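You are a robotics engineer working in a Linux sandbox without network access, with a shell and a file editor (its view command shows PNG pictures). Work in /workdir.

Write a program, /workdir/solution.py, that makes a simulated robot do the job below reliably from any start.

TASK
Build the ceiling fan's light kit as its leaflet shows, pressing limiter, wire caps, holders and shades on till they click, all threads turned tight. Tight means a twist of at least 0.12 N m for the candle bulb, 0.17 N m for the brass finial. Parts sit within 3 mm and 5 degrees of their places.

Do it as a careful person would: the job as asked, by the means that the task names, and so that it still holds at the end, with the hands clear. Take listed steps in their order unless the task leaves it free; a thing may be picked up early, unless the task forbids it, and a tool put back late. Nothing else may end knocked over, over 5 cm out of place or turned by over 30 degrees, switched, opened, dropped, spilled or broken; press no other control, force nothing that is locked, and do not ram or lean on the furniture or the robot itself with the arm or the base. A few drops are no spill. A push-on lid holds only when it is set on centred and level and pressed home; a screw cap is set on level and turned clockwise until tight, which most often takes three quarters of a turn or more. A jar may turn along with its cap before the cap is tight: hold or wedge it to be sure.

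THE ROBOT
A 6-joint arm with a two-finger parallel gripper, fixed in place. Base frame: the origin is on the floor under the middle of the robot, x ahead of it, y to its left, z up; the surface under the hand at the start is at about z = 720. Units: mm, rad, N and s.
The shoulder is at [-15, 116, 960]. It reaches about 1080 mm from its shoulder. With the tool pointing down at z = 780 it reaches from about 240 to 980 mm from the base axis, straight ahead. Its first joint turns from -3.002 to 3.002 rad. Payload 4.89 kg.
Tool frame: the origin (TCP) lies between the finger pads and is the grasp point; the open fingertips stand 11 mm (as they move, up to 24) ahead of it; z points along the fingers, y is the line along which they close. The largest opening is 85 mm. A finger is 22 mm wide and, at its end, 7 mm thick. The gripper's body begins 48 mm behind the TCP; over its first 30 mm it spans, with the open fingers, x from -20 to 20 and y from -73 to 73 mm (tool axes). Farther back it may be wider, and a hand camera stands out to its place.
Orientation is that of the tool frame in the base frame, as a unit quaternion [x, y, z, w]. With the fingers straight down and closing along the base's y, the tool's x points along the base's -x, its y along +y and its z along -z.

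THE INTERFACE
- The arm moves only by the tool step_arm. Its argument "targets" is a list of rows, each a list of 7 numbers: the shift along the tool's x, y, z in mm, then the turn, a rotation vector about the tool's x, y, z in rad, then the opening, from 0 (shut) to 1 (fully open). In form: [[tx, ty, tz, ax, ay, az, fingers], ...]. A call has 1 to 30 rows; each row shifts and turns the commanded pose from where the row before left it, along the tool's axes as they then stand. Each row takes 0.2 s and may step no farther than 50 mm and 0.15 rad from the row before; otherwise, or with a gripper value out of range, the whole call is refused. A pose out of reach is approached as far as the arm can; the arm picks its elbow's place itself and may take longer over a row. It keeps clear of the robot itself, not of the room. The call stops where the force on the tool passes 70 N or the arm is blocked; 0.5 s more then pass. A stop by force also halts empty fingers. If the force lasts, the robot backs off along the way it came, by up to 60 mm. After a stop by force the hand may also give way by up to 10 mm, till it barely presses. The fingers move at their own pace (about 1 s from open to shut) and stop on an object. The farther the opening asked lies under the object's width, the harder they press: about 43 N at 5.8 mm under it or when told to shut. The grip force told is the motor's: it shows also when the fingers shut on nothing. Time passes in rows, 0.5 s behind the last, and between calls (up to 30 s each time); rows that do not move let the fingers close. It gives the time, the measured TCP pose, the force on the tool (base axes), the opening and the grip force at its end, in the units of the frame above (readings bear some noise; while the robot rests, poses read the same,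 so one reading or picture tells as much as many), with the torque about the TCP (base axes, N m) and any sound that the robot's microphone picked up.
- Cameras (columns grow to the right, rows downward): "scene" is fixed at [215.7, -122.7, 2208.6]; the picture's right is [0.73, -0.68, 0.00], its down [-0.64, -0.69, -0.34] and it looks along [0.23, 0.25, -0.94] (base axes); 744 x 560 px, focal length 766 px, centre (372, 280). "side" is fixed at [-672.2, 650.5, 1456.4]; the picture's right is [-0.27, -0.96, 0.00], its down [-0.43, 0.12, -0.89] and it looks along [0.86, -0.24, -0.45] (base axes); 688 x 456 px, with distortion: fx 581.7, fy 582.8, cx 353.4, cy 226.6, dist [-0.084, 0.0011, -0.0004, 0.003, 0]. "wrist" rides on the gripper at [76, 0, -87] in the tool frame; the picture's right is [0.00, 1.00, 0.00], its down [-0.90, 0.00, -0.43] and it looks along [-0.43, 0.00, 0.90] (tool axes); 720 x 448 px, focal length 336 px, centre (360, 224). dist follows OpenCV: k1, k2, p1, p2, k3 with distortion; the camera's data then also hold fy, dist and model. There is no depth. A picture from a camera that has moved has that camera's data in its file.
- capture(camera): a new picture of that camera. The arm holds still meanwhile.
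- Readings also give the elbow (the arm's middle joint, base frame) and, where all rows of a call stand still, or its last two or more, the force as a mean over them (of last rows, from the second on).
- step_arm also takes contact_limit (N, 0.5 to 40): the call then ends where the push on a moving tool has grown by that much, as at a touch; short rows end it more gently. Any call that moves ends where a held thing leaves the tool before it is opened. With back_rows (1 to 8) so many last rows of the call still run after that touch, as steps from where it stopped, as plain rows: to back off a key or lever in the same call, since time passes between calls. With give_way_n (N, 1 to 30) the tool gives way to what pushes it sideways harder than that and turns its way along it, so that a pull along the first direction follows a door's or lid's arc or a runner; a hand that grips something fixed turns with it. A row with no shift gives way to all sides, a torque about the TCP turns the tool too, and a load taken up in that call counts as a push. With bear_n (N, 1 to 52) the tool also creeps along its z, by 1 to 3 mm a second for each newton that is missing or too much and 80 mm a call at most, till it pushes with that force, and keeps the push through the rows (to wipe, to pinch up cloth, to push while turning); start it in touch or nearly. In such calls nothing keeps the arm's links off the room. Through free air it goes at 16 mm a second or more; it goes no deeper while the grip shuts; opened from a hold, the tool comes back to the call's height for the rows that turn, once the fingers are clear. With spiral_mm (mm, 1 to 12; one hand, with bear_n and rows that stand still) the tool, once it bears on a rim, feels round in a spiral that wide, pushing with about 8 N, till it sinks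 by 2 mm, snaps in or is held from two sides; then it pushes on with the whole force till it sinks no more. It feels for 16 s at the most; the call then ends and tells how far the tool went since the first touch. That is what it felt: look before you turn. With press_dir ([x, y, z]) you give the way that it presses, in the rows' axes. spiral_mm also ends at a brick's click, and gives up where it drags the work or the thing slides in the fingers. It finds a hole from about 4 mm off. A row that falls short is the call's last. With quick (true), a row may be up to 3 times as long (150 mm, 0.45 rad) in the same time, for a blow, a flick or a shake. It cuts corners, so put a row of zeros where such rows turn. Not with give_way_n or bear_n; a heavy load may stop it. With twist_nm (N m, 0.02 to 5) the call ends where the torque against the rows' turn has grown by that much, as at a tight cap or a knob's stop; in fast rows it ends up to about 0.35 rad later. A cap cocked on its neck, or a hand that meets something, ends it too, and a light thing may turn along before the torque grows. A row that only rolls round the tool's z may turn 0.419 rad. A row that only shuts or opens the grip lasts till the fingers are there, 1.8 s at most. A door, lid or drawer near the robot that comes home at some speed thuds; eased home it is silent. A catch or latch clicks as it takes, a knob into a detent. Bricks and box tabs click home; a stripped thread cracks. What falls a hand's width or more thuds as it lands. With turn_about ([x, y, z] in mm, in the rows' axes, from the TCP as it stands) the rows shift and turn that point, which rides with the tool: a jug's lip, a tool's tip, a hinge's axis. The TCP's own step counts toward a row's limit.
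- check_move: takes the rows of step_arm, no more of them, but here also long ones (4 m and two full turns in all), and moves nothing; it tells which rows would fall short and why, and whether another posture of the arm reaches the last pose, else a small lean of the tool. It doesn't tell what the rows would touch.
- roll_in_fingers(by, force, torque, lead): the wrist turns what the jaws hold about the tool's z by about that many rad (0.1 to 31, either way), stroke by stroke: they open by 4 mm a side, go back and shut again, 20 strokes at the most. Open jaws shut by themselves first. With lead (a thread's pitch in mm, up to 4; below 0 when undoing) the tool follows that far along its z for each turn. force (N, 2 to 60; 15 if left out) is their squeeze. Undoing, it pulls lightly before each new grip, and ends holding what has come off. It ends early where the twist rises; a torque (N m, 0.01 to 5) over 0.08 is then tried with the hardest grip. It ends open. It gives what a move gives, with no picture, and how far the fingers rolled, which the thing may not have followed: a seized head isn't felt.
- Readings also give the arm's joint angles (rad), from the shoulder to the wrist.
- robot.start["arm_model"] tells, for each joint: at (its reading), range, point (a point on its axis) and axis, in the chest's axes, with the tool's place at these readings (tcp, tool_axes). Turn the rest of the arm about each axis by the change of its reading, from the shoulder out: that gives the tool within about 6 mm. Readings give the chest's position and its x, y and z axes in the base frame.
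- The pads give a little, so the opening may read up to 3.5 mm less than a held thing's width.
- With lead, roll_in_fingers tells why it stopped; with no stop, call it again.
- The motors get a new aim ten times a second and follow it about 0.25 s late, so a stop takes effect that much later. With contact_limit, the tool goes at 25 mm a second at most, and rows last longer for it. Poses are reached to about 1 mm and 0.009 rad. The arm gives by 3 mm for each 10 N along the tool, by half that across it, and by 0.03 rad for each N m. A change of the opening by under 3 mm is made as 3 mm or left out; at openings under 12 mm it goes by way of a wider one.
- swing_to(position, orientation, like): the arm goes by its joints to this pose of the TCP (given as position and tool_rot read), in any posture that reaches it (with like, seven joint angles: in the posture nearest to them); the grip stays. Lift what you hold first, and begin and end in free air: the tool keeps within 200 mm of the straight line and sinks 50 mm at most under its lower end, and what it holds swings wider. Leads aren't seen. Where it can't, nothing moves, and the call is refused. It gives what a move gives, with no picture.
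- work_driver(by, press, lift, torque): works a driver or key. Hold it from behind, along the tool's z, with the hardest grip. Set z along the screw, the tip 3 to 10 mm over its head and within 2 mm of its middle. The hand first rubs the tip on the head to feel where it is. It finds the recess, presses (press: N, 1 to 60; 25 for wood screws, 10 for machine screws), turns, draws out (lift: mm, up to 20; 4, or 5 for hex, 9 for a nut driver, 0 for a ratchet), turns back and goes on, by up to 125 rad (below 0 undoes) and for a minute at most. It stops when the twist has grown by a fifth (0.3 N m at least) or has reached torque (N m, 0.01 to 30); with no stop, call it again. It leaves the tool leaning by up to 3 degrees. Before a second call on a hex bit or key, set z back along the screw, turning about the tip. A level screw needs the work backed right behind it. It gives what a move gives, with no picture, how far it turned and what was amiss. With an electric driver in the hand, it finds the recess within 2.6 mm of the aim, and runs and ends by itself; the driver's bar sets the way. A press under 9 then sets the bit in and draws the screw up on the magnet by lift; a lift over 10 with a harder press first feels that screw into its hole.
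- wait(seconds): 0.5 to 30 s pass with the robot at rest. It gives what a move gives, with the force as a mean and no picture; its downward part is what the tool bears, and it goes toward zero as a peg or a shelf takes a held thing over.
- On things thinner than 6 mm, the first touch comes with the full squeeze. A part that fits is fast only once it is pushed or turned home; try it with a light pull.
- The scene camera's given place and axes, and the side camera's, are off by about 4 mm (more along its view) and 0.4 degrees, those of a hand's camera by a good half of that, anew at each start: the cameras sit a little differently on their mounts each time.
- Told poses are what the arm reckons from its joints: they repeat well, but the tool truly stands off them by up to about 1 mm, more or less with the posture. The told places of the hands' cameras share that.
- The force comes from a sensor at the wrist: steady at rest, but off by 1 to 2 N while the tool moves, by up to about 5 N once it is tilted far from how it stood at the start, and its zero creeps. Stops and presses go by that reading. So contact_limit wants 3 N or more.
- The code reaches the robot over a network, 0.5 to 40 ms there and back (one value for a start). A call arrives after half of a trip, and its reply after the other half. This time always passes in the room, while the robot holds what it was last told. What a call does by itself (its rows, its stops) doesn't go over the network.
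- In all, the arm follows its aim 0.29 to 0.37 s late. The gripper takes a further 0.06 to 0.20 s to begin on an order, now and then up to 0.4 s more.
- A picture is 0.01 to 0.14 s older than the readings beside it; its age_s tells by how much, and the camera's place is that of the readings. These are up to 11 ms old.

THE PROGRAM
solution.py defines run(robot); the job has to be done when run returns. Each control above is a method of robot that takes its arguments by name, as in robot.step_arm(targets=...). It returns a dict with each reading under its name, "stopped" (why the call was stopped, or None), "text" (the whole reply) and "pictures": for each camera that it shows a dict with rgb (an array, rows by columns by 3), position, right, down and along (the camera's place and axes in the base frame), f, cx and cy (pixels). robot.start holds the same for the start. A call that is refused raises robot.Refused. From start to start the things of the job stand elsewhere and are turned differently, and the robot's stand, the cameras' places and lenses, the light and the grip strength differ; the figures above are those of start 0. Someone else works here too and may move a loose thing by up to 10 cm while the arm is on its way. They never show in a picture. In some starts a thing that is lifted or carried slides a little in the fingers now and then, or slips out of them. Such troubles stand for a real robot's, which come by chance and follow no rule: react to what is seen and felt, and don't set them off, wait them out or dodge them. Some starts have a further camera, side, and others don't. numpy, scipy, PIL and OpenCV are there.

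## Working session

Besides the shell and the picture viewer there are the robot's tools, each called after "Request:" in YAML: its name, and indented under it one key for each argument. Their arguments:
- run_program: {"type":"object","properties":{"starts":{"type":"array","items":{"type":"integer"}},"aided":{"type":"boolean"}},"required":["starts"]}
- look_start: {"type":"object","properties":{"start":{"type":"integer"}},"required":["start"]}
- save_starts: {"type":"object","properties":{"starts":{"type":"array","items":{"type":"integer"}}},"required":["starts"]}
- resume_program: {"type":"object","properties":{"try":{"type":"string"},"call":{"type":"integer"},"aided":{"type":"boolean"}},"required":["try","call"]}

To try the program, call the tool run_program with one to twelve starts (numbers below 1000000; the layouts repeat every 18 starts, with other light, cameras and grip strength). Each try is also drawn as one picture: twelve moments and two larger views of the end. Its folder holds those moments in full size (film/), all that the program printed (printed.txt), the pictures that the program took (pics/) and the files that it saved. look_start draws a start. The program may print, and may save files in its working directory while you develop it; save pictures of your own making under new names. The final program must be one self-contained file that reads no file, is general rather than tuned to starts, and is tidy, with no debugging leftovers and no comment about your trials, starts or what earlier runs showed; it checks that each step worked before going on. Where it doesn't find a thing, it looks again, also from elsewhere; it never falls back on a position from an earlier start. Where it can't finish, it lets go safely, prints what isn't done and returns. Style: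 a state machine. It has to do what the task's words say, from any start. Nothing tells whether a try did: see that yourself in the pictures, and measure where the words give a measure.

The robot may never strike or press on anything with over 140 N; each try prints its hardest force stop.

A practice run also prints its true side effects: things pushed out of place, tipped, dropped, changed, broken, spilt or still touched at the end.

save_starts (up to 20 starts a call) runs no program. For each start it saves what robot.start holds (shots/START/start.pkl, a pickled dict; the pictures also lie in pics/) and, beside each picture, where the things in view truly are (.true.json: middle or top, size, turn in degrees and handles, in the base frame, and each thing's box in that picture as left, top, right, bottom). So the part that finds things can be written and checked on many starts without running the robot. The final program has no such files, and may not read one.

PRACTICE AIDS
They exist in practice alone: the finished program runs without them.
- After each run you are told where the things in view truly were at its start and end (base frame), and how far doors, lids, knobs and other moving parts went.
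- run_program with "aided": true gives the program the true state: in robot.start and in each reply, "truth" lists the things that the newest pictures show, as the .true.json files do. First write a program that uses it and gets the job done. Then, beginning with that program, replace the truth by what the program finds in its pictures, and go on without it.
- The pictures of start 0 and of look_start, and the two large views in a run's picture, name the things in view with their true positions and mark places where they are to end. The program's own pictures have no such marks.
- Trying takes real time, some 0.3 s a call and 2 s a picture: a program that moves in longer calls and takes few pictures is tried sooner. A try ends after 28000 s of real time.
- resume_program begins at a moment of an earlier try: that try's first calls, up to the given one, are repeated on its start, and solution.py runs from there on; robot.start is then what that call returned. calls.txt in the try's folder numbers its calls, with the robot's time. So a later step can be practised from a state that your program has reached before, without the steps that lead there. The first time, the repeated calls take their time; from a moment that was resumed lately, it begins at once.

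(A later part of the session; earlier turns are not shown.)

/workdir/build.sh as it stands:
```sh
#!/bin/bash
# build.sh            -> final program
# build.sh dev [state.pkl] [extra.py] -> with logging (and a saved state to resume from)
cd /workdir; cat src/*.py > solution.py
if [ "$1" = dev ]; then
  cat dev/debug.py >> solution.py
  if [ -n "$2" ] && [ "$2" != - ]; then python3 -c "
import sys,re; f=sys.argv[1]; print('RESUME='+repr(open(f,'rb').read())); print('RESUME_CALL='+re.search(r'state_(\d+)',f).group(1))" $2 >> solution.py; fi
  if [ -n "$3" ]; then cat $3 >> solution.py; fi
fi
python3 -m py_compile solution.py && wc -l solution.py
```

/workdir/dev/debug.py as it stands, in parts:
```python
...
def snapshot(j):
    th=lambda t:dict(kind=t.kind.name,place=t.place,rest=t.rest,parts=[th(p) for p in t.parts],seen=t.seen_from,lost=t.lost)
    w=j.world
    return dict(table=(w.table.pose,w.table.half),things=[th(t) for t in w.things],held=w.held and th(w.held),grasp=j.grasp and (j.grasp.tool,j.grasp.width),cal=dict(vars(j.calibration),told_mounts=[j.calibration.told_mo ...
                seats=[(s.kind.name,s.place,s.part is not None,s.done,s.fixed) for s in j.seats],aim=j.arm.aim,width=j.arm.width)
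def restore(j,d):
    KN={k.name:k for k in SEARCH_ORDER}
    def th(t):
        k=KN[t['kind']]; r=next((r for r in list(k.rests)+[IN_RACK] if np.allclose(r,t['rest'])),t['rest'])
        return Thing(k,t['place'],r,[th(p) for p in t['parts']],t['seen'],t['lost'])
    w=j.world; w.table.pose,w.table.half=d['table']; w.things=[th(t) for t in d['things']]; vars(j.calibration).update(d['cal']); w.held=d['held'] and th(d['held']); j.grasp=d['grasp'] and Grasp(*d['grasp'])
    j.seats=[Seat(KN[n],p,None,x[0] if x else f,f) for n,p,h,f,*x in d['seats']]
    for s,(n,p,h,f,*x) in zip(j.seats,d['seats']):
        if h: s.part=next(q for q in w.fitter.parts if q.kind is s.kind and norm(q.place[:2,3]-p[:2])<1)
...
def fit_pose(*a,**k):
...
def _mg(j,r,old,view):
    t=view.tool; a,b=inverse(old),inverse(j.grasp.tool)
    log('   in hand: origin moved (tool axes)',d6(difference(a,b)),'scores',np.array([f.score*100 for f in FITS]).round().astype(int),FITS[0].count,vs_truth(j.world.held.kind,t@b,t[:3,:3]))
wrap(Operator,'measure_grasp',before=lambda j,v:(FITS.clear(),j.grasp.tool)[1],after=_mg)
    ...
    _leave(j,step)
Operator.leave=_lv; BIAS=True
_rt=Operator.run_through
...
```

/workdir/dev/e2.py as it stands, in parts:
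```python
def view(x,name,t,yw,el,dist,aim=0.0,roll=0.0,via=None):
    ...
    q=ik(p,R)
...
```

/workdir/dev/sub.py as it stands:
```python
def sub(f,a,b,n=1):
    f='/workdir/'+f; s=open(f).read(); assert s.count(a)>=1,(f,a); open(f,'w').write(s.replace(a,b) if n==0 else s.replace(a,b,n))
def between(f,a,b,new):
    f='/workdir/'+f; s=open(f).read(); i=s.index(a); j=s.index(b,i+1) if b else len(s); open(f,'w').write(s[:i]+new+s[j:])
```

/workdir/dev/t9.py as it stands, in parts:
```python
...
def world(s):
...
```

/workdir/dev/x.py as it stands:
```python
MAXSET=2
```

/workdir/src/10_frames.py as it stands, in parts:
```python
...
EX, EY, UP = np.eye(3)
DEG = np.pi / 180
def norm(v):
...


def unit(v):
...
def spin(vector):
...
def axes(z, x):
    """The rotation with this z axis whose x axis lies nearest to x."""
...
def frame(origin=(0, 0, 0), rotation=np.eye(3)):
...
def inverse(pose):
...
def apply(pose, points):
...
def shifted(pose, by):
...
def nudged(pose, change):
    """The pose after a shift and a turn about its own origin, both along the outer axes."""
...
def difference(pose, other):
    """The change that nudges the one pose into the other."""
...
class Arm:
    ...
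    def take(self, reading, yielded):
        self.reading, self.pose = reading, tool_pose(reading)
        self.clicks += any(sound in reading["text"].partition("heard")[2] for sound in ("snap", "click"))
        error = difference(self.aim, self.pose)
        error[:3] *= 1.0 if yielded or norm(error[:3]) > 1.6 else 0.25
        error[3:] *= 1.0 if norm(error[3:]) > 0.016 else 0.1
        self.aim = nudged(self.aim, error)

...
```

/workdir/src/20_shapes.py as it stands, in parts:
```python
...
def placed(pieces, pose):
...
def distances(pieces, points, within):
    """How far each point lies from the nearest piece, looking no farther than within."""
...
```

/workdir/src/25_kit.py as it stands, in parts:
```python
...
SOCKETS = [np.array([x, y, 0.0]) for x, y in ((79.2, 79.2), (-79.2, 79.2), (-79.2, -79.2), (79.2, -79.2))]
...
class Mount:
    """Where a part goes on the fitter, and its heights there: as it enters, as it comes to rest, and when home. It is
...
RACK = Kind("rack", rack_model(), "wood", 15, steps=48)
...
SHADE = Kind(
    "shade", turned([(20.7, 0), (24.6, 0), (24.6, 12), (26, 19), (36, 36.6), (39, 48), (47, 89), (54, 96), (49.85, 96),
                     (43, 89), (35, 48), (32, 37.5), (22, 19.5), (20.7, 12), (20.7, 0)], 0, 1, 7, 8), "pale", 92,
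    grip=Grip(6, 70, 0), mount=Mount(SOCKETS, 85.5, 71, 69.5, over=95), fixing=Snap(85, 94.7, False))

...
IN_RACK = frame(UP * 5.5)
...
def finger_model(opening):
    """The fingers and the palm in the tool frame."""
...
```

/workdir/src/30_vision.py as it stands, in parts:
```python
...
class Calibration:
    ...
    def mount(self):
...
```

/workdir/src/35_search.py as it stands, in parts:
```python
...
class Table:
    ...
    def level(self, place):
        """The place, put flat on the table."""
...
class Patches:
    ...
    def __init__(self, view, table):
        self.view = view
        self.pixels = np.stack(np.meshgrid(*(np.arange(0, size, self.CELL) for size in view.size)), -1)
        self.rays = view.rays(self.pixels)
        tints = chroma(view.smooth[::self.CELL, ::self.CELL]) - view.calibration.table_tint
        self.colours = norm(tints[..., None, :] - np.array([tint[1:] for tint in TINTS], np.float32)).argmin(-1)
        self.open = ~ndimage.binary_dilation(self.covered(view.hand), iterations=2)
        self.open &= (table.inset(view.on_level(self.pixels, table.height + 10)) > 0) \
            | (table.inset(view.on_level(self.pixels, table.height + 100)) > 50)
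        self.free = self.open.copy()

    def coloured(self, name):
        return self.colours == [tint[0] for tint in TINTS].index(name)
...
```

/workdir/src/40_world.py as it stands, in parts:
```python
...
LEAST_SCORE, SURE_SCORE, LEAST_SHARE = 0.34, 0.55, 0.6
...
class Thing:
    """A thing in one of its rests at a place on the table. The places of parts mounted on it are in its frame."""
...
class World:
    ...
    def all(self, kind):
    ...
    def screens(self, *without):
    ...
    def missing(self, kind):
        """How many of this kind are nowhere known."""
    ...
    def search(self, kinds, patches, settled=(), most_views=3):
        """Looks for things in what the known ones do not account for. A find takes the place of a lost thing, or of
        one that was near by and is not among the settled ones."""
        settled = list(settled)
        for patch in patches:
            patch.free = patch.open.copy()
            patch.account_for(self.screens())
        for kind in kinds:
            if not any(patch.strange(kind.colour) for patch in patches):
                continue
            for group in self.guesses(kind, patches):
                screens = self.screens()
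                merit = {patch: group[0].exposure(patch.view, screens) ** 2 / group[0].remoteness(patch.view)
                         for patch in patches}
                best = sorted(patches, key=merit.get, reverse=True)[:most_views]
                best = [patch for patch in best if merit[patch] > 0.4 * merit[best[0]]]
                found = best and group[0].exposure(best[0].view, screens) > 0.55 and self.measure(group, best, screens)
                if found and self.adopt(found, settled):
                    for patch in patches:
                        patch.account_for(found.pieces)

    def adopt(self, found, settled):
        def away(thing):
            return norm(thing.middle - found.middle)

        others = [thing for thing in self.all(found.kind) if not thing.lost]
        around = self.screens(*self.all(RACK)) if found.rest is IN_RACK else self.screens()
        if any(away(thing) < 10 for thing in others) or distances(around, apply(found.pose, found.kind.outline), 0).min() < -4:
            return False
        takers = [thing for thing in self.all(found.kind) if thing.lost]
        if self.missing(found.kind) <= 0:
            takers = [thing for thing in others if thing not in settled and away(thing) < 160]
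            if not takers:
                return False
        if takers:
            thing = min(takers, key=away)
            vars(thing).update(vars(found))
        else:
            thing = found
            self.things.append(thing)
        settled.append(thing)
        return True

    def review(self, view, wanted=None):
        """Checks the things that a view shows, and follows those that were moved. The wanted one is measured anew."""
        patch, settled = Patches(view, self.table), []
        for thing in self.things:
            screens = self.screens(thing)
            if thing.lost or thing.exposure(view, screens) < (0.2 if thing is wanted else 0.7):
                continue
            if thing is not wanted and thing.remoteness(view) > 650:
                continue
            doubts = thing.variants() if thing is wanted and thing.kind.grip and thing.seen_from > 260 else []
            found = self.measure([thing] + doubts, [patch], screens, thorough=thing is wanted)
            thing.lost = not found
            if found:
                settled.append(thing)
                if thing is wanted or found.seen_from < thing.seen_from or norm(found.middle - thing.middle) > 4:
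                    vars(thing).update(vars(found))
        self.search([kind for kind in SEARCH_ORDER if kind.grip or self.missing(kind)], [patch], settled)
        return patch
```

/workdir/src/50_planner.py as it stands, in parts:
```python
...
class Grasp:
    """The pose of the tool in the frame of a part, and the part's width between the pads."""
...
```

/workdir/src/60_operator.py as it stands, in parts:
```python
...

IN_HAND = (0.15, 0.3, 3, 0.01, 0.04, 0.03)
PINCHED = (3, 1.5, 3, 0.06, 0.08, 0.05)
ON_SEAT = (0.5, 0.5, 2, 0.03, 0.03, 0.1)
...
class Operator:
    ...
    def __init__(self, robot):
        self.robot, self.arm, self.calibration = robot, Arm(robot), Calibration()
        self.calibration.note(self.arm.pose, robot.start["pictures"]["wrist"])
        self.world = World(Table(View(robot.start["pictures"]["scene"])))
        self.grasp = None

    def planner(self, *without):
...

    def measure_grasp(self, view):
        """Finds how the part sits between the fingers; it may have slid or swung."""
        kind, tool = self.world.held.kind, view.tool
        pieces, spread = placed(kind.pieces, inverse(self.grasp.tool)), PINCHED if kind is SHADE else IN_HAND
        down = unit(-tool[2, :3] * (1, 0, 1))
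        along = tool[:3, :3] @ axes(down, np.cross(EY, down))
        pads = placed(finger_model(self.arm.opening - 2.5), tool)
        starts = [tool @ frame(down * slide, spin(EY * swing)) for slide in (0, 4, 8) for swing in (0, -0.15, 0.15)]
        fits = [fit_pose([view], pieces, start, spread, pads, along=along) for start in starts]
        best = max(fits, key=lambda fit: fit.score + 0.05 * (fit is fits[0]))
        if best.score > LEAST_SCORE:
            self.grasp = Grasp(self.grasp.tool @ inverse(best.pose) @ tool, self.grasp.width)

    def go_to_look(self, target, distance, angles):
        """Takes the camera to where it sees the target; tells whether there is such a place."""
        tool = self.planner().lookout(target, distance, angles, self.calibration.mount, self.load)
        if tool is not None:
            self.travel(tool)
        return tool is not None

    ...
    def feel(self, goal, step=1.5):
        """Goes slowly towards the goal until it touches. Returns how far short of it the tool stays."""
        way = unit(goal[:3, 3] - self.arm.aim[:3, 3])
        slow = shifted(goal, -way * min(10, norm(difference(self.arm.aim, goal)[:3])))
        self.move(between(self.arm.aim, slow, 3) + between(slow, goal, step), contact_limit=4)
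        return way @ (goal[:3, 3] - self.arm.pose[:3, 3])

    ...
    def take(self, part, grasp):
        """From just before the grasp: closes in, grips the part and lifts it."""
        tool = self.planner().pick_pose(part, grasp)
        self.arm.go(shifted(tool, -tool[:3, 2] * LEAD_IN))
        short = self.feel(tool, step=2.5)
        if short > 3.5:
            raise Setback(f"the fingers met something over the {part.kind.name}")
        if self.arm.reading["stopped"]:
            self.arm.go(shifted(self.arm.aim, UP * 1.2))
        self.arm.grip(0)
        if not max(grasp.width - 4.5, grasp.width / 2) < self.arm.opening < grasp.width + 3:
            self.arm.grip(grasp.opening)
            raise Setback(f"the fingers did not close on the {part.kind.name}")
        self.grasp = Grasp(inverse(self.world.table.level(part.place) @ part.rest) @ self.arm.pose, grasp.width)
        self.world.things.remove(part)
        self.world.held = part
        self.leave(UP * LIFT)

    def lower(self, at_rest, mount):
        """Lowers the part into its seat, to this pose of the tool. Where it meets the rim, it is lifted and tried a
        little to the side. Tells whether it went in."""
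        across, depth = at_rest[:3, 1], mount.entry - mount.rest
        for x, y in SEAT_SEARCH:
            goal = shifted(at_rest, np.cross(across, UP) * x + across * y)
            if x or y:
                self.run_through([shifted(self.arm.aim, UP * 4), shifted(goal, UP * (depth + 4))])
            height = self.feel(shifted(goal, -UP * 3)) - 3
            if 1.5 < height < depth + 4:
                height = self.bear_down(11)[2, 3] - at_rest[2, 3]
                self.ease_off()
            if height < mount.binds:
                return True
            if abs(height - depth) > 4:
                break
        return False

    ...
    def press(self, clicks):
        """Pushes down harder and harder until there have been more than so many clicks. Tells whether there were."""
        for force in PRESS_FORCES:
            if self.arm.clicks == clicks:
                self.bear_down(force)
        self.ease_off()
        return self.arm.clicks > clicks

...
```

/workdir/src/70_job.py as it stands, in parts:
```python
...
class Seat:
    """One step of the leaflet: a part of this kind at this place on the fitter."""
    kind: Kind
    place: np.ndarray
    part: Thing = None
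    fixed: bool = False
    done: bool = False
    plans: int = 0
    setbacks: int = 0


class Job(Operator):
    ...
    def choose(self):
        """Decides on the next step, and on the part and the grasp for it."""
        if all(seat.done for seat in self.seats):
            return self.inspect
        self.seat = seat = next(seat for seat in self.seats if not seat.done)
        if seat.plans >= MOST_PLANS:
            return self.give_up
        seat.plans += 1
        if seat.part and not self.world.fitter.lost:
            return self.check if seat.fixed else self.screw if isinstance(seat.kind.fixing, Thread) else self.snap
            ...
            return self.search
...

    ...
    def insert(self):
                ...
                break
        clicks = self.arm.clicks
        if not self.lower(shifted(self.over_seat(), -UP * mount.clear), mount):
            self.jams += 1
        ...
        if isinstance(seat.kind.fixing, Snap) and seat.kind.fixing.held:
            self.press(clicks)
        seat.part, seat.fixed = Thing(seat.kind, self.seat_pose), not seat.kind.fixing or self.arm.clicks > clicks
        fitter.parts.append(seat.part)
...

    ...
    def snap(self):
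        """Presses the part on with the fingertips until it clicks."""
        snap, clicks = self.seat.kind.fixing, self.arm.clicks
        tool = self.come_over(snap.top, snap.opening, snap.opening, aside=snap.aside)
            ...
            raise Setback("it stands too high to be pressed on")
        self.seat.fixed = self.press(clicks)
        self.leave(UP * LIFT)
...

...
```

```bash
cd /workdir && cat > /tmp/ed.py <<'E'
exec(open('/workdir/dev/sub.py').read())
# clicks: net count
sub('src/10_frames.py','''        self.clicks += any(sound in reading["text"].partition("heard")[2] for sound in ("snap", "click"))
''','''        heard = reading["text"].partition("heard")[2].partition("\\n")[0]
        self.clicks += heard.count("snap") + heard.count("click") - heard.count("pop")
''')
sub('src/25_kit.py','Mount(SOCKETS, 85.5, 71, 69.5, over=95)','Mount(SOCKETS, 85.5, 71, 69.5, over=95, binds=19)')
# steep rays only
sub('src/35_search.py','''        self.free = self.open.copy()

''','''        self.steep = self.open & (unit(self.rays)[..., 2] < -np.sin(28 * DEG))
        self.free = self.steep.copy()

''')
sub('src/40_world.py','patch.free = patch.open.copy()','patch.free = patch.steep.copy()')
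between('src/40_world.py','    def adopt(','    def review(','''    def adopt(self, found, settled):
        """Takes a find into the world, in the place of a lost thing if there is one. A find that is one too many casts
        doubt on itself and on those near by that are not among the settled ones."""
        def away(thing):
            return norm(thing.middle - found.middle)

        others = self.all(found.kind)
        around = self.screens(*self.all(RACK)) if found.rest is IN_RACK else self.screens()
        if any(away(thing) < 10 for thing in others if not thing.lost) \\
                or distances(around, apply(found.pose, found.kind.outline), 0).min() < -4:
            return False
        lost = [thing for thing in others if thing.lost]
        if self.missing(found.kind) <= 0:
            doubted = [thing for thing in others if thing not in settled and away(thing) < 160]
            for thing in doubted + [found]:
                thing.lost = True
            self.things += [found] * bool(doubted and found.kind.grip)
            return False
        if lost:
            thing = min(lost, key=away)
            vars(thing).update(vars(found))
        else:
            thing = found
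            self.things.append(thing)
        settled.append(thing)
        return True

''')
sub('src/40_world.py','''        """Looks for things in what the known ones do not account for. A find takes the place of a lost thing, or of
        one that was near by and is not among the settled ones."""''','''        """Looks for things in what the known ones do not account for."""''')
# in-hand
sub('src/60_operator.py','''IN_HAND = (0.15, 0.3, 3, 0.01, 0.04, 0.03)
''','''GRIPPED = (0.3, 0.3, 0.3, 0.008, 0.005, 0.015)
SLID = (1, 0.3, 3, 0.01, 0.04, 0.03)
''')
sub('src/60_operator.py','        self.grasp = None\n','        self.grasp = self.taken = None\n')
between('src/60_operator.py','    def measure_grasp(','    def go_to_look(','''    def measure_grasp(self, view):
        """Finds how the part sits between the fingers: as it was taken, unless the picture shows that it has slid."""
        kind, tool = self.world.held.kind, view.tool
        pieces = placed(kind.pieces, inverse(self.taken.tool))
        down = unit(-tool[2, :3] * (1, 0, 1))
        along = tool[:3, :3] @ axes(down, np.cross(EY, down))
        pads = placed(finger_model(self.arm.opening - 2.5), tool)
        still = fit_pose([view], pieces, tool, PINCHED if kind is SHADE else GRIPPED, pads, (3, 2, 1.5, 1.5), along)
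        starts = [tool @ frame(down * slide, spin(EY * swing)) for slide in (0, 4, 8) for swing in (0, -0.15, 0.15)]
        slid = max((fit_pose([view], pieces, start, PINCHED if kind is SHADE else SLID, pads, along=along)
                    for start in starts), key=lambda fit: fit.score)
        best = slid if slid.score > max(still.score + 0.12, 0.45) else still
        if best.score > LEAST_SCORE:
            self.grasp = Grasp(self.taken.tool @ inverse(best.pose) @ tool, self.taken.width)
        if best is slid:
            self.taken = self.grasp

''')
sub('src/60_operator.py','''        self.grasp = Grasp(inverse(self.world.table.level(part.place) @ part.rest) @ self.arm.pose, grasp.width)
''','''        miss = difference(np.eye(4), inverse(tool) @ self.arm.pose) * (1, 0, 1, 0, 1, 0)
        self.grasp = self.taken = Grasp(grasp.tool @ nudged(np.eye(4), miss), grasp.width)
''')
sub('src/60_operator.py','''            height = self.feel(shifted(goal, -UP * 3)) - 3
            if 1.5 < height < depth + 4:
''','''            height = self.feel(shifted(goal, -UP * 7)) - 7
            if mount.binds <= height < depth + 4:
''')
sub('src/60_operator.py','''            if height < mount.binds:
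                return True
''','''            if height < mount.binds:
                return height > -5
''')
sub('src/60_operator.py','''        slow = shifted(goal, -way * min(10, norm''','''        slow = shifted(goal, -way * min(14, norm''')
# click baseline per seat
sub('src/70_job.py','''    done: bool = False
''','''    done: bool = False
    clicks: int = 0
''')
sub('src/70_job.py','''        seat.plans += 1
''','''        if not seat.plans:
            seat.clicks = self.arm.clicks
        seat.plans += 1
''')
sub('src/70_job.py','''        clicks = self.arm.clicks
        if not self.lower''','''        if not self.lower''')
sub('src/70_job.py','self.press(clicks)\n        seat.part, seat.fixed = Thing(seat.kind, self.seat_pose), not seat.kind.fixing or self.arm.clicks > clicks','self.press(seat.clicks)\n        seat.part, seat.fixed = Thing(seat.kind, self.seat_pose), not seat.kind.fixing or self.arm.clicks > seat.clicks')
sub('src/70_job.py','snap, clicks = self.seat.kind.fixing, self.arm.clicks','snap = self.seat.kind.fixing')
sub('src/70_job.py','self.seat.fixed = self.press(clicks)','self.seat.fixed = self.press(self.seat.clicks)')
sub('src/60_operator.py','if self.arm.clicks == clicks:','if self.arm.clicks <= clicks:')
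sub('dev/debug.py',"'scores',np.array([f.score*100 for f in FITS]).round().astype(int),FITS[0].count,","'still %.2f slid %.2f'%(FITS[0].score,max(f.score for f in FITS[1:])),FITS[0].count,'SLID' if j.taken is j.grasp else '',")
sub('dev/debug.py',"j.grasp=d['grasp'] and Grasp(*d['grasp'])","j.grasp=j.taken=d['grasp'] and Grasp(*d['grasp'])")
sub('dev/debug.py',"Operator.leave=_lv; BIAS=True","Operator.leave=_lv; BIAS=False")
sub('dev/debug.py',"aim=j.arm.aim,width=j.arm.width)","aim=j.arm.aim,width=j.arm.width,taken=getattr(j,'taken',None) and j.taken.tool)")
E
python3 /tmp/ed.py && ./build.sh dev && grep -n "heard" runs/030_start0/log.txt | cut -c1-260 | tail -8; grep -rn "heard" runs/030_start0/calls.txt | head -3; head -5 runs/030_start0/calls.txt
```

```text
2015 solution.py
19:[691s c297 p5]    step_arm {'bear_n': 32} [624.5, 306.0, 808.5] F [-6.1, -2.6, 27.8] o 58.0 heard: snap
41:[734s c324 p11]    step_arm {'bear_n': 24} [519.7, 424.8, 811.6] F [-4.0, -2.9, 14.9] o 58.0 heard: snap
64:[780s c352 p17]    step_arm {'bear_n': 32} [505.1, 200.6, 809.4] F [-4.1, -1.9, 23.0] o 58.0 heard: snap
86:[825s c379 p23]    step_arm {'bear_n': 24} [399.9, 320.4, 812.4] F [-4.8, -1.6, 17.3] o 57.7 heard: snap
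340:[1828s c746 p94]    step_arm {} [631.9, 353.8, 1006.1] F [-0.4, -0.6, -1.4] o 3.1 heard: pop
1 3.9 s step_arm
2 3.9 s capture
3 7.0 s step_arm
4 7.0 s capture
5 10.0 s step_arm
```

```bash
cd /workdir && echo "LIMIT=4500; MAXSET=5" > dev/x.py && ./build.sh dev - dev/x.py
```

```text
2016 solution.py
```

Request:
run_program:
  starts: [1,2,3,4,5,6]
  aided: true

```text
start 1: the program ran to its end; ended at 1524 s after 552 calls; force stops 0; side effects: lk bulb0 on the floor; picture: runs/033_start1/film.png
truly, at the start (base frame, mm): fan light fitter middle [602.0, 127.0, 791.0], turned -43.0 degrees; hub cover middle [861.0, -58.0, 747.0], turned -45.0 degrees; shade holder middle [619.0, -102.0, 730.0], turned -61.0 degrees; candle bulb middle [775.0, -23.0, 736.0], turned -122.0 degrees; glass shade middle [410.0, 512.0, 768.0], turned 180.0 degrees; shade holder middle [943.0, -165.0, 730.0], turned 133.0 degrees; candle bulb middle [889.0, 43.0, 738.0], turned -145.0 degrees; glass shade middle [481.0, 314.0, 768.0], turned 47.0 degrees; shade holder middle [727.0, -202.0, 730.0], turned -20.0 degrees; candle bulb middle [822.0, 111.0, 738.0], turned 56.0 degrees; glass shade middle [371.0, 170.0, 768.0], turned -45.0 degrees; shade holder middle [986.0, -260.0, 730.0], turned 129.0 degrees; candle bulb middle [970.0, 79.0, 738.0], turned 140.0 degrees; glass shade middle [239.0, 334.0, 768.0], turned -149.0 degrees; wire cap middle [745.0, 73.0, 727.0], turned 3.0 degrees; wire cap middle [734.0, 181.0, 727.0], turned 34.0 degrees
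truly, at the end (base frame, mm): fan light fitter middle [604.0, 127.0, 791.0], turned -42.0 degrees; hub cover middle [604.0, 127.0, 821.0], turned -38.0 degrees; shade holder middle [716.0, 133.0, 796.0], turned -134.0 degrees; candle bulb middle [374.0, -241.0, 16.0], turned -107.0 degrees; glass shade middle [410.0, 512.0, 768.0], turned 180.0 degrees; shade holder middle [610.0, 15.0, 796.0], turned -30.0 degrees; candle bulb middle [598.0, 239.0, 848.0], turned 99.0 degrees; glass shade middle [481.0, 314.0, 768.0], turned 47.0 degrees; shade holder middle [598.0, 239.0, 796.0], turned 61.0 degrees; candle bulb middle [716.0, 133.0, 848.0], turned 70.0 degrees; glass shade middle [371.0, 170.0, 768.0], turned -45.0 degrees; shade holder middle [492.0, 121.0, 796.0], turned 137.0 degrees; candle bulb middle [610.0, 15.0, 848.0], turned -60.0 degrees; glass shade middle [239.0, 334.0, 768.0], turned -149.0 degrees; wattage limiter middle [623.0, 110.0, 805.0], turned -42.0 degrees; brass finial middle [604.0, 127.0, 865.0], turned -115.0 degrees
fitter: the arm did not get where it was sent
bulb: it is not on its seat
bulb: the arm did not get where it was sent
bulb: the arm did not get where it was sent
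bulb: the arm did not get where it was sent
bulb: the arm did not get where it was sent
bulb: the arm did not get where it was sent
bulb: the arm did not get where it was sent
dev stop

start 2: the program ran to its end; ended at 1787 s after 663 calls; force stops 0; side effects: none; picture: runs/033_start2/film.png
truly, at the start (base frame, mm): fan light fitter middle [549.0, 156.0, 791.0], turned -44.0 degrees; hub cover middle [828.0, -27.0, 747.0], turned -49.0 degrees; shade holder middle [787.0, 117.0, 730.0], turned 44.0 degrees; candle bulb middle [542.0, -47.0, 738.0], turned 152.0 degrees; glass shade middle [246.0, 549.0, 768.0], turned -161.0 degrees; shade holder middle [950.0, 32.0, 730.0], turned -12.0 degrees; candle bulb middle [739.0, 48.0, 738.0], turned -40.0 degrees; glass shade middle [431.0, 386.0, 768.0], turned 92.0 degrees; shade holder middle [713.0, -171.0, 730.0], turned -51.0 degrees; candle bulb middle [877.0, -167.0, 738.0], turned 94.0 degrees; glass shade middle [361.0, 226.0, 768.0], turned -55.0 degrees; shade holder middle [804.0, -261.0, 730.0], turned -158.0 degrees; candle bulb middle [617.0, -130.0, 738.0], turned -165.0 degrees; glass shade middle [225.0, 339.0, 768.0], turned -53.0 degrees; wire cap middle [439.0, 32.0, 727.0], turned -60.0 degrees; wire cap middle [412.0, 111.0, 727.0], turned 173.0 degrees
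truly, at the end (base frame, mm): fan light fitter middle [554.0, 155.0, 791.0], turned -48.0 degrees; hub cover middle [553.0, 155.0, 821.0], turned -43.0 degrees; shade holder middle [666.0, 148.0, 796.0], turned -177.0 degrees; candle bulb middle [442.0, 162.0, 848.0], turned 102.0 degrees; glass shade middle [442.0, 162.0, 838.0], turned -76.0 degrees; shade holder middle [547.0, 43.0, 796.0], turned 148.0 degrees; candle bulb middle [666.0, 148.0, 848.0], turned 66.0 degrees; glass shade middle [561.0, 267.0, 838.0], turned 119.0 degrees; shade holder middle [561.0, 267.0, 796.0], turned 112.0 degrees; candle bulb middle [547.0, 43.0, 848.0], turned -98.0 degrees; glass shade middle [666.0, 148.0, 838.0], turned 145.0 degrees; shade holder middle [442.0, 162.0, 796.0], turned 132.0 degrees; candle bulb middle [561.0, 267.0, 848.0], turned 97.0 degrees; glass shade middle [547.0, 43.0, 838.0], turned -148.0 degrees; wire cap middle [555.0, 183.0, 807.0], turned 88.0 degrees; wire cap middle [526.0, 158.0, 807.0], turned -129.0 degrees
bulb: the fitter is not where it was
The light kit is built.

start 3: the program ran to its end; ended at 1913 s after 737 calls; force stops 0; side effects: none; picture: runs/033_start3/film.png
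truly, at the start (base frame, mm): fan light fitter middle [523.0, 241.0, 791.0], turned -45.0 degrees; hub cover middle [876.0, 252.0, 747.0], turned 152.0 degrees; shade holder middle [549.0, 56.0, 730.0], turned -51.0 degrees; candle bulb middle [666.0, 332.0, 738.0], turned -159.0 degrees; glass shade middle [380.0, 609.0, 768.0], turned -58.0 degrees; shade holder middle [601.0, -15.0, 730.0], turned -44.0 degrees; candle bulb middle [735.0, 252.0, 738.0], turned -127.0 degrees; glass shade middle [502.0, 463.0, 768.0], turned -44.0 degrees; shade holder middle [706.0, -120.0, 730.0], turned 111.0 degrees; candle bulb middle [774.0, -182.0, 738.0], turned -131.0 degrees; glass shade middle [370.0, 396.0, 768.0], turned -44.0 degrees; shade holder middle [806.0, 110.0, 730.0], turned -19.0 degrees; candle bulb middle [852.0, -106.0, 738.0], turned 96.0 degrees; glass shade middle [189.0, 543.0, 768.0], turned 119.0 degrees; wire cap middle [285.0, 283.0, 727.0], turned 31.0 degrees; wire cap middle [465.0, 112.0, 727.0], turned 121.0 degrees
truly, at the end (base frame, mm): fan light fitter middle [531.0, 246.0, 791.0], turned -52.0 degrees; hub cover middle [531.0, 247.0, 821.0], turned 148.0 degrees; shade holder middle [642.0, 233.0, 796.0], turned -98.0 degrees; candle bulb middle [518.0, 135.0, 848.0], turned -113.0 degrees; glass shade middle [518.0, 135.0, 838.0], turned 103.0 degrees; shade holder middle [544.0, 358.0, 796.0], turned -36.0 degrees; candle bulb middle [420.0, 259.0, 848.0], turned 145.0 degrees; glass shade middle [642.0, 233.0, 838.0], turned 114.0 degrees; shade holder middle [420.0, 259.0, 796.0], turned 73.0 degrees; candle bulb middle [544.0, 358.0, 848.0], turned 138.0 degrees; glass shade middle [544.0, 358.0, 838.0], turned -38.0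 degrees; shade holder middle [518.0, 135.0, 796.0], turned 143.0 degrees; candle bulb middle [642.0, 233.0, 848.0], turned -42.0 degrees; glass shade middle [420.0, 259.0, 838.0], turned 24.0 degrees; wire cap middle [504.0, 250.0, 807.0], turned 152.0 degrees; wire cap middle [534.0, 274.0, 807.0], turned 59.0 degrees
bulb: the fitter is not where it was
bulb: it does not go into its seat
The light kit is built.

start 4: the program ran to its end; ended at 1769 s after 661 calls; force stops 0; side effects: none; picture: runs/033_start4/film.png
truly, at the start (base frame, mm): fan light fitter middle [594.0, 244.0, 791.0], turned 129.0 degrees; hub cover middle [827.0, 94.0, 747.0], turned -92.0 degrees; shade holder middle [404.0, 171.0, 730.0], turned 34.0 degrees; candle bulb middle [729.0, 150.0, 738.0], turned -131.0 degrees; glass shade middle [304.0, 634.0, 768.0], turned 1.0 degrees; shade holder middle [615.0, -78.0, 730.0], turned -45.0 degrees; candle bulb middle [534.0, 44.0, 738.0], turned -30.0 degrees; glass shade middle [347.0, 392.0, 768.0], turned -43.0 degrees; shade holder middle [735.0, -200.0, 730.0], turned 105.0 degrees; candle bulb middle [859.0, -254.0, 738.0], turned -38.0 degrees; glass shade middle [249.0, 298.0, 768.0], turned 50.0 degrees; shade holder middle [933.0, -213.0, 730.0], turned -162.0 degrees; candle bulb middle [645.0, -157.0, 738.0], turned 72.0 degrees; glass shade middle [211.0, 460.0, 768.0], turned 150.0 degrees; wire cap middle [435.0, 318.0, 727.0], turned 125.0 degrees; wire cap middle [342.0, 242.0, 727.0], turned -168.0 degrees
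truly, at the end (base frame, mm): fan light fitter middle [592.0, 243.0, 791.0], turned 126.0 degrees; hub cover middle [592.0, 242.0, 821.0], turned -82.0 degrees; shade holder middle [703.0, 225.0, 796.0], turned -40.0 degrees; candle bulb middle [702.0, 225.0, 848.0], turned 104.0 degrees; glass shade middle [481.0, 260.0, 838.0], turned -131.0 degrees; shade holder middle [609.0, 353.0, 796.0], turned 19.0 degrees; candle bulb middle [609.0, 353.0, 848.0], turned 105.0 degrees; glass shade middle [702.0, 225.0, 838.0], turned 79.0 degrees; shade holder middle [574.0, 132.0, 796.0], turned -32.0 degrees; candle bulb middle [481.0, 260.0, 848.0], turned 172.0 degrees; glass shade middle [609.0, 353.0, 838.0], turned 80.0 degrees; shade holder middle [481.0, 260.0, 796.0], turned 170.0 degrees; candle bulb middle [574.0, 132.0, 848.0], turned -107.0 degrees; glass shade middle [574.0, 132.0, 838.0], turned 22.0 degrees; wire cap middle [619.0, 238.0, 807.0], turned -49.0 degrees; wire cap middle [588.0, 215.0, 807.0], turned -75.0 degrees
holder: the arm did not get where it was sent
The light kit is built.

start 5: the program ran to its end; ended at 1449 s after 542 calls; force stops 0; side effects: none; picture: runs/033_start5/film.png
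truly, at the start (base frame, mm): fan light fitter middle [548.0, 281.0, 791.0], turned 57.0 degrees; hub cover middle [809.0, 106.0, 747.0], turned -51.0 degrees; shade holder middle [378.0, 155.0, 730.0], turned -54.0 degrees; candle bulb middle [410.0, 72.0, 738.0], turned -133.0 degrees; glass shade middle [205.0, 598.0, 768.0], turned -128.0 degrees; shade holder middle [528.0, 10.0, 730.0], turned -72.0 degrees; candle bulb middle [732.0, 201.0, 738.0], turned 42.0 degrees; glass shade middle [363.0, 536.0, 768.0], turned 113.0 degrees; shade holder middle [597.0, -73.0, 730.0], turned 114.0 degrees; candle bulb middle [687.0, -142.0, 738.0], turned 63.0 degrees; glass shade middle [300.0, 322.0, 768.0], turned -42.0 degrees; shade holder middle [871.0, -48.0, 730.0], turned -129.0 degrees; candle bulb middle [754.0, -215.0, 738.0], turned -174.0 degrees; glass shade middle [179.0, 415.0, 768.0], turned -111.0 degrees; wire cap middle [415.0, 451.0, 727.0], turned 131.0 degrees; wire cap middle [438.0, 402.0, 727.0], turned -71.0 degrees
truly, at the end (base frame, mm): fan light fitter middle [547.0, 282.0, 791.0], turned 56.0 degrees; hub cover middle [546.0, 281.0, 821.0], turned -30.0 degrees; shade holder middle [657.0, 303.0, 796.0], turned -116.0 degrees; candle bulb middle [321.0, 260.0, 736.0], turned 127.0 degrees; glass shade middle [205.0, 598.0, 768.0], turned -128.0 degrees; shade holder middle [526.0, 392.0, 796.0], turned -3.0 degrees; candle bulb middle [657.0, 303.0, 848.0], turned -22.0 degrees; glass shade middle [363.0, 536.0, 768.0], turned 113.0 degrees; shade holder middle [567.0, 172.0, 796.0], turned -18.0 degrees; candle bulb middle [526.0, 392.0, 848.0], turned 121.0 degrees; glass shade middle [300.0, 322.0, 768.0], turned -42.0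 degrees; shade holder middle [437.0, 261.0, 797.0], turned -159.0 degrees; candle bulb middle [567.0, 172.0, 848.0], turned -123.0 degrees; glass shade middle [179.0, 415.0, 768.0], turned -111.0 degrees; wire cap middle [520.0, 276.0, 807.0], turned 166.0 degrees; wire cap middle [551.0, 255.0, 807.0], turned -57.0 degrees
fitter: the arm did not get where it was sent
bulb: it is not on its seat
bulb: the arm did not get where it was sent
bulb: the arm did not get where it was sent
bulb: the arm did not get where it was sent
bulb: the arm did not get where it was sent
bulb: the arm did not get where it was sent
dev stop

start 6: the program ran to its end; ended at 926 s after 389 calls; force stops 0; side effects: lk holder2 is still touched; picture: runs/033_start6/film.png
truly, at the start (base frame, mm): fan light fitter middle [588.0, 208.0, 791.0], turned -48.0 degrees; hub cover middle [885.0, 99.0, 747.0], turned -139.0 degrees; shade holder middle [801.0, 45.0, 730.0], turned 47.0 degrees; candle bulb middle [905.0, -5.0, 738.0], turned 45.0 degrees; glass shade middle [383.0, 520.0, 768.0], turned -53.0 degrees; shade holder middle [607.0, 15.0, 730.0], turned -50.0 degrees; candle bulb middle [811.0, 217.0, 738.0], turned -36.0 degrees; glass shade middle [532.0, 435.0, 768.0], turned 26.0 degrees; shade holder middle [930.0, -119.0, 730.0], turned -156.0 degrees; candle bulb middle [730.0, -93.0, 738.0], turned -29.0 degrees; glass shade middle [366.0, 278.0, 768.0], turned -34.0 degrees; shade holder middle [815.0, -208.0, 730.0], turned 142.0 degrees; candle bulb middle [895.0, -263.0, 738.0], turned 119.0 degrees; glass shade middle [200.0, 409.0, 768.0], turned -44.0 degrees; wire cap middle [698.0, 85.0, 727.0], turned -66.0 degrees; wire cap middle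 [755.0, 309.0, 727.0], turned 141.0 degrees
truly, at the end (base frame, mm): fan light fitter middle [588.0, 208.0, 791.0], turned -48.0 degrees; hub cover middle [588.0, 209.0, 821.0], turned -134.0 degrees; shade holder middle [594.0, 320.0, 796.0], turned 86.0 degrees; candle bulb middle [905.0, -5.0, 738.0], turned 45.0 degrees; glass shade middle [383.0, 520.0, 768.0], turned -53.0 degrees; shade holder middle [700.0, 202.0, 796.0], turned -80.0 degrees; candle bulb middle [811.0, 217.0, 738.0], turned -36.0 degrees; glass shade middle [532.0, 435.0, 768.0], turned 26.0 degrees; shade holder middle [474.0, 214.0, 802.0], turned 145.0 degrees; candle bulb middle [730.0, -93.0, 738.0], turned -29.0 degrees; glass shade middle [366.0, 278.0, 768.0], turned -34.0 degrees; shade holder middle [582.0, 96.0, 796.0], turned 0.0 degrees; candle bulb middle [895.0, -263.0, 738.0], turned 119.0 degrees; glass shade middle [200.0, 409.0, 768.0], turned -44.0 degrees; wire cap middle [560.0, 210.0, 807.0], turned 136.0 degrees; wattage limiter middle [605.0, 190.0, 805.0], turned -48.0 degrees
holder: it stands too high to be pressed on
holder: it stands too high to be pressed on
holder: it stands too high to be pressed on
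holder: it stands too high to be pressed on
holder: it stands too high to be pressed on
holder: it stands too high to be pressed on
dev stop
```

```bash
cd /workdir; for s in 1 2 3 4 5 6; do tail -1 runs/033_start$s/log.txt; done
grep -h "residual" runs/033_start*/log.txt | cut -c1-700 | head -20
```

```text
[1524s c552 p112] END real 1517
[1787s c663 p136] END real 1813
[1913s c737 p144] END real 1947
[1769s c661 p140] END real 1758
[1449s c542 p115] END real 1384
[926s c389 p91] END real 813
[5s c1 p0]    residual [-35.3   6.4  -2.3   0.    0.2   4.8] goal [ 181.5  357.5 1061.1] [0.88, -0.32, 2.04, 1.72, 1.57, -0.22] time: 4.6 | position: [216.8, 351.1, 1063.4] | tool_rot: [-0.486, 0.874, -0.003, -0.002] | force: [-0.2, 0.0, -0.1] | wrist_torque: [0.02, -0.03, -0.01] | opening: 85.2 | grip_force: 0.1 | joint angles: [0.799, -0.298, 0.0, 2.023, 1.719, 1.576, -0.215] | elbow: [-31.9, -85.0, 1366.0] | out of reach, approached as far as the arm can: row 19 (row 19: the arm would meet the robot's body; short by 13.0 mm and 0.035 rad) | joints allow a turn about the tool's z of: [3.142, -2.793] | chest position: [0.1, -0.1, 960.0] | chest axes: [[1.0, 0.0, 0.0], [0.0, 1.0, 0.0], [0.0,
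[1520s c547 p112]    residual [-23.8  -0.3   0.7  -0.3   0.2   3. ] goal [ 182.2  358.1 1060.7] [0.88, -0.31, 2.04, 1.72, 1.57, -0.22] time: 1519.7 | position: [206.0, 358.4, 1060.0] | tool_rot: [-0.499, 0.866, 0.0, -0.001] | force: [-0.9, 0.2, 0.1] | wrist_torque: [-0.03, -0.12, -0.02] | opening: 85.2 | grip_force: 0.1 | joint angles: [0.829, -0.293, 0.0, 2.03, 1.733, 1.571, -0.215] | elbow: [-28.0, -86.0, 1366.9] | out of reach, approached as far as the arm can: row 23 (row 23: the arm would meet the robot's body; short by 22.0 mm and 0.052 rad) | joints allow a turn about the tool's z of: [3.142, -2.793] | chest position: [0.0, 0.0, 959.9] | chest axes: [[1.0, 0.0, 0.0], [0.0, 1.0, 0.0], 
[1521s c548 p112]    residual [-24.1  -0.3   0.7  -0.3   0.2   3.1] goal [ 182.2  358.1 1060.7] [0.88, -0.31, 2.04, 1.72, 1.57, -0.22] time: 1520.6 | position: [206.3, 358.4, 1060.0] | tool_rot: [-0.498, 0.867, 0.0, -0.001] | force: [-1.0, 0.1, 0.2] | wrist_torque: [0.0, -0.14, -0.03] | opening: 85.2 | grip_force: 0.1 | joint angles: [0.829, -0.293, 0.0, 2.03, 1.733, 1.571, -0.215] | elbow: [-28.0, -86.0, 1366.9] | out of reach, approached as far as the arm can: row 1 (row 1: the arm would meet the robot's body; short by 12.0 mm and 0.017 rad) | joints allow a turn about the tool's z of: [3.142, -2.793] | chest position: [0.0, 0.0, 959.9] | chest axes: [[1.0, 0.0, 0.0], [0.0, 1.0, 0.0], [0.0
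[1522s c549 p112]    residual [-24.1  -0.3   0.7  -0.3   0.2   3.1] goal [ 182.2  358.1 1060.7] [0.88, -0.31, 2.04, 1.72, 1.57, -0.22] time: 1521.5 | position: [206.3, 358.4, 1060.0] | tool_rot: [-0.498, 0.867, 0.0, -0.001] | force: [-1.0, 0.1, 0.1] | wrist_torque: [0.0, -0.14, -0.03] | opening: 85.2 | grip_force: 0.0 | joint angles: [0.829, -0.293, 0.0, 2.03, 1.733, 1.571, -0.215] | elbow: [-28.0, -86.0, 1366.9] | out of reach, approached as far as the arm can: row 1 (row 1: the arm would meet the robot's body; short by 12.0 mm and 0.035 rad) | joints allow a turn about the tool's z of: [3.142, -2.793] | chest position: [0.0, 0.0, 959.9] | chest axes: [[1.0, 0.0, 0.0], [0.0, 1.0, 0.0], [0.0
[1522s c550 p112]    residual [-24.1  -0.3   0.7  -0.3   0.2   3.1] goal [ 182.2  358.1 1060.7] [0.88, -0.31, 2.04, 1.72, 1.57, -0.22] time: 1522.4 | position: [206.3, 358.4, 1060.0] | tool_rot: [-0.498, 0.867, 0.0, -0.001] | force: [-1.3, 0.2, -0.2] | wrist_torque: [-0.02, -0.18, -0.03] | opening: 85.2 | grip_force: 0.1 | joint angles: [0.829, -0.293, 0.0, 2.03, 1.733, 1.571, -0.215] | elbow: [-28.0, -86.0, 1366.9] | out of reach, approached as far as the arm can: row 1 (row 1: the arm would meet the robot's body; short by 12.0 mm and 0.035 rad) | joints allow a turn about the tool's z of: [3.142, -2.793] | chest position: [0.0, 0.0, 959.9] | chest axes: [[1.0, 0.0, 0.0], [0.0, 1.0, 0.0], [
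[1523s c551 p112]    residual [-24.1  -0.3   0.7  -0.3   0.2   3.1] goal [ 182.2  358.1 1060.7] [0.88, -0.31, 2.04, 1.72, 1.57, -0.22] time: 1523.3 | position: [206.3, 358.4, 1060.0] | tool_rot: [-0.498, 0.867, 0.0, -0.001] | force: [-1.3, -0.2, 0.0] | wrist_torque: [0.04, -0.18, -0.03] | opening: 85.2 | grip_force: 0.0 | joint angles: [0.829, -0.293, 0.0, 2.03, 1.733, 1.571, -0.215] | elbow: [-28.0, -86.0, 1366.9] | out of reach, approached as far as the arm can: row 1 (row 1: the arm would meet the robot's body; short by 12.0 mm and 0.035 rad) | joints allow a turn about the tool's z of: [3.142, -2.793] | chest position: [0.0, 0.0, 959.9] | chest axes: [[1.0, 0.0, 0.0], [0.0, 1.0, 0.0], [0
[1524s c552 p112]    residual [-24.1  -0.3   0.7  -0.3   0.2   3.1] goal [ 182.2  358.1 1060.7] [0.88, -0.31, 2.04, 1.72, 1.57, -0.22] time: 1524.2 | position: [206.3, 358.4, 1060.0] | tool_rot: [-0.498, 0.867, 0.0, -0.001] | force: [-1.1, 0.3, 0.2] | wrist_torque: [-0.04, -0.15, -0.03] | opening: 85.2 | grip_force: 0.1 | joint angles: [0.829, -0.293, 0.0, 2.03, 1.733, 1.571, -0.215] | elbow: [-28.0, -86.0, 1366.9] | out of reach, approached as far as the arm can: row 1 (row 1: the arm would meet the robot's body; short by 12.0 mm and 0.035 rad) | joints allow a turn about the tool's z of: [3.142, -2.793] | chest position: [0.0, 0.0, 959.9] | chest axes: [[1.0, 0.0, 0.0], [0.0, 1.0, 0.0], [0
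[756s c303 p70]    residual [ 3.6  3.4  2.8 -0.3 -0.2  0.5] goal [ 933.4 -212.5  796.3] [-0.39, 1.24, 0.49, 1.73, 1.57, -1.15] time: 755.9 | position: [929.8, -215.9, 793.5] | tool_rot: [-0.367, 0.93, 0.003, -0.001] | force: [-0.1, 0.3, -0.4] | wrist_torque: [-0.07, 0.01, -0.02] | opening: 85.2 | grip_force: 0.1 | joint angles: [-0.394, 1.232, 0.0, 0.504, 1.731, 1.569, -1.147] | elbow: [433.0, -146.9, 1100.9] | joints allow a turn about the tool's z of: [4.189, -1.92] | chest position: [0.0, 0.0, 960.0] | chest axes: [[1.0, -0.0001, 0.0], [0.0001, 1.0, 0.0], [0.0, 0.0, 1.0]]
[11s c4 p1]    residual [  5.8 -11.7  -1.9   0.2  -0.2  -2. ] goal [ 222.3  338.6 1061.4] [0.76, -0.32, 2.04, 1.71, 1.57, -0.23] time: 10.8 | position: [216.5, 350.3, 1063.3] | tool_rot: [-0.489, 0.872, -0.003, -0.006] | force: [-0.1, 0.9, 0.4] | wrist_torque: [-0.14, -0.02, 0.0] | opening: 85.2 | grip_force: 0.1 | joint angles: [0.796, -0.298, 0.0, 2.021, 1.71, 1.574, -0.225] | elbow: [-31.9, -84.1, 1366.1] | out of reach, approached as far as the arm can: row 11 (row 11: the arm would meet the robot's body; short by 14.0 mm and 0.035 rad) | joints allow a turn about the tool's z of: [0.0, -2.793] | chest position: [0.1, 0.1, 959.9] | chest axes: [[1.0, 0.0, 0.0], [0.0, 1.0, 0.0], [0.0, 0.0
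[1426s c530 p111]    residual [  7.6 -15.4  -2.9   0.1   0.3  -2.1] goal [ 221.6  338.6 1064.2] [0.76, -0.32, 2.04, 1.71, 1.57, -0.23] time: 1426.1 | position: [214.0, 354.0, 1067.1] | tool_rot: [-0.49, 0.872, -0.005, -0.001] | force: [-0.4, -0.1, 0.1] | wrist_torque: [0.02, -0.06, 0.01] | opening: 85.2 | grip_force: 0.1 | joint angles: [0.812, -0.297, 0.0, 2.014, 1.712, 1.58, -0.213] | elbow: [-31.0, -85.1, 1365.9] | out of reach, approached as far as the arm can: row 11 (row 11: the arm would meet the robot's body; short by 17.0 mm and 0.035 rad) | joints allow a turn about the tool's z of: [3.142, -2.793] | chest position: [0.1, -0.1, 959.7] | chest axes: [[1.0, 0.0, 0.0], [0.0, 1.0, 0.0]
[1432s c533 p112]    residual [  8.  -15.2  -1.7  -0.2   0.1  -2.2] goal [ 221.6  338.6 1064.2] [0.76, -0.32, 2.04, 1.71, 1.57, -0.23] time: 1431.9 | position: [213.6, 353.8, 1065.9] | tool_rot: [-0.491, 0.871, -0.002, -0.001] | force: [-0.6, 0.6, -0.2] | wrist_torque: [-0.11, -0.1, 0.01] | opening: 85.2 | grip_force: 0.1 | joint angles: [0.808, -0.298, 0.0, 2.018, 1.716, 1.573, -0.218] | elbow: [-31.0, -85.0, 1365.9] | out of reach, approached as far as the arm can: row 11 (row 11: the arm would meet the robot's body; short by 17.0 mm and 0.035 rad) | joints allow a turn about the tool's z of: [3.142, -2.793] | chest position: [0.1, -0.1, 959.7] | chest axes: [[1.0, 0.0, 0.0], [0.0, 1.0, 0.
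[1438s c536 p113]    residual [  6.6 -12.6  -1.6  -0.2  -0.3  -2.2] goal [ 221.6  338.6 1064.2] [0.76, -0.32, 2.04, 1.71, 1.57, -0.23] time: 1437.7 | position: [215.0, 351.2, 1065.8] | tool_rot: [-0.491, 0.871, 0.0, -0.004] | force: [-0.3, 0.7, -0.4] | wrist_torque: [-0.09, -0.03, 0.0] | opening: 85.2 | grip_force: 0.0 | joint angles: [0.796, -0.302, 0.0, 2.019, 1.71, 1.569, -0.229] | elbow: [-33.1, -84.9, 1365.9] | out of reach, approached as far as the arm can: row 11 (row 11: the arm would meet the robot's body; short by 15.0 mm and 0.035 rad) | joints allow a turn about the tool's z of: [3.142, -2.793] | chest position: [0.1, -0.1, 959.7] | chest axes: [[1.0, 0.0, 0.0], [0.0, 1.0, 0.0], 
[1444s c539 p114]    residual [  7.2 -13.2  -2.7  -0.   -0.2  -2.1] goal [ 221.6  338.6 1064.2] [0.76, -0.32, 2.04, 1.71, 1.57, -0.23] time: 1443.5 | position: [214.4, 351.8, 1066.9] | tool_rot: [-0.49, 0.872, -0.002, -0.004] | force: [-0.3, -0.1, 0.0] | wrist_torque: [0.01, -0.05, 0.0] | opening: 85.2 | grip_force: 0.1 | joint angles: [0.803, -0.298, 0.0, 2.014, 1.705, 1.573, -0.222] | elbow: [-32.0, -85.2, 1365.9] | out of reach, approached as far as the arm can: row 11 (row 11: the arm would meet the robot's body; short by 16.0 mm and 0.035 rad) | joints allow a turn about the tool's z of: [3.142, -2.793] | chest position: [0.1, -0.1, 959.7] | chest axes: [[1.0, 0.0, 0.0], [0.0, 1.0, 0.0]
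[1449s c542 p115]    residual [  6.8 -14.7  -2.6   0.1   0.3  -2.4] goal [ 221.6  338.6 1064.2] [0.76, -0.32, 2.04, 1.71, 1.57, -0.23] time: 1449.3 | position: [214.8, 353.3, 1066.8] | tool_rot: [-0.492, 0.87, -0.005, -0.001] | force: [-0.2, 0.4, -0.3] | wrist_torque: [-0.06, -0.02, 0.0] | opening: 85.2 | grip_force: 0.2 | joint angles: [0.81, -0.297, 0.0, 2.014, 1.712, 1.58, -0.22] | elbow: [-31.1, -84.9, 1365.9] | out of reach, approached as far as the arm can: row 11 (row 11: the arm would meet the robot's body; short by 17.0 mm and 0.035 rad) | joints allow a turn about the tool's z of: [3.142, -2.793] | chest position: [0.1, -0.1, 959.7] | chest axes: [[1.0, 0.0, 0.0], [0.0, 1.0, 0.0], 
```

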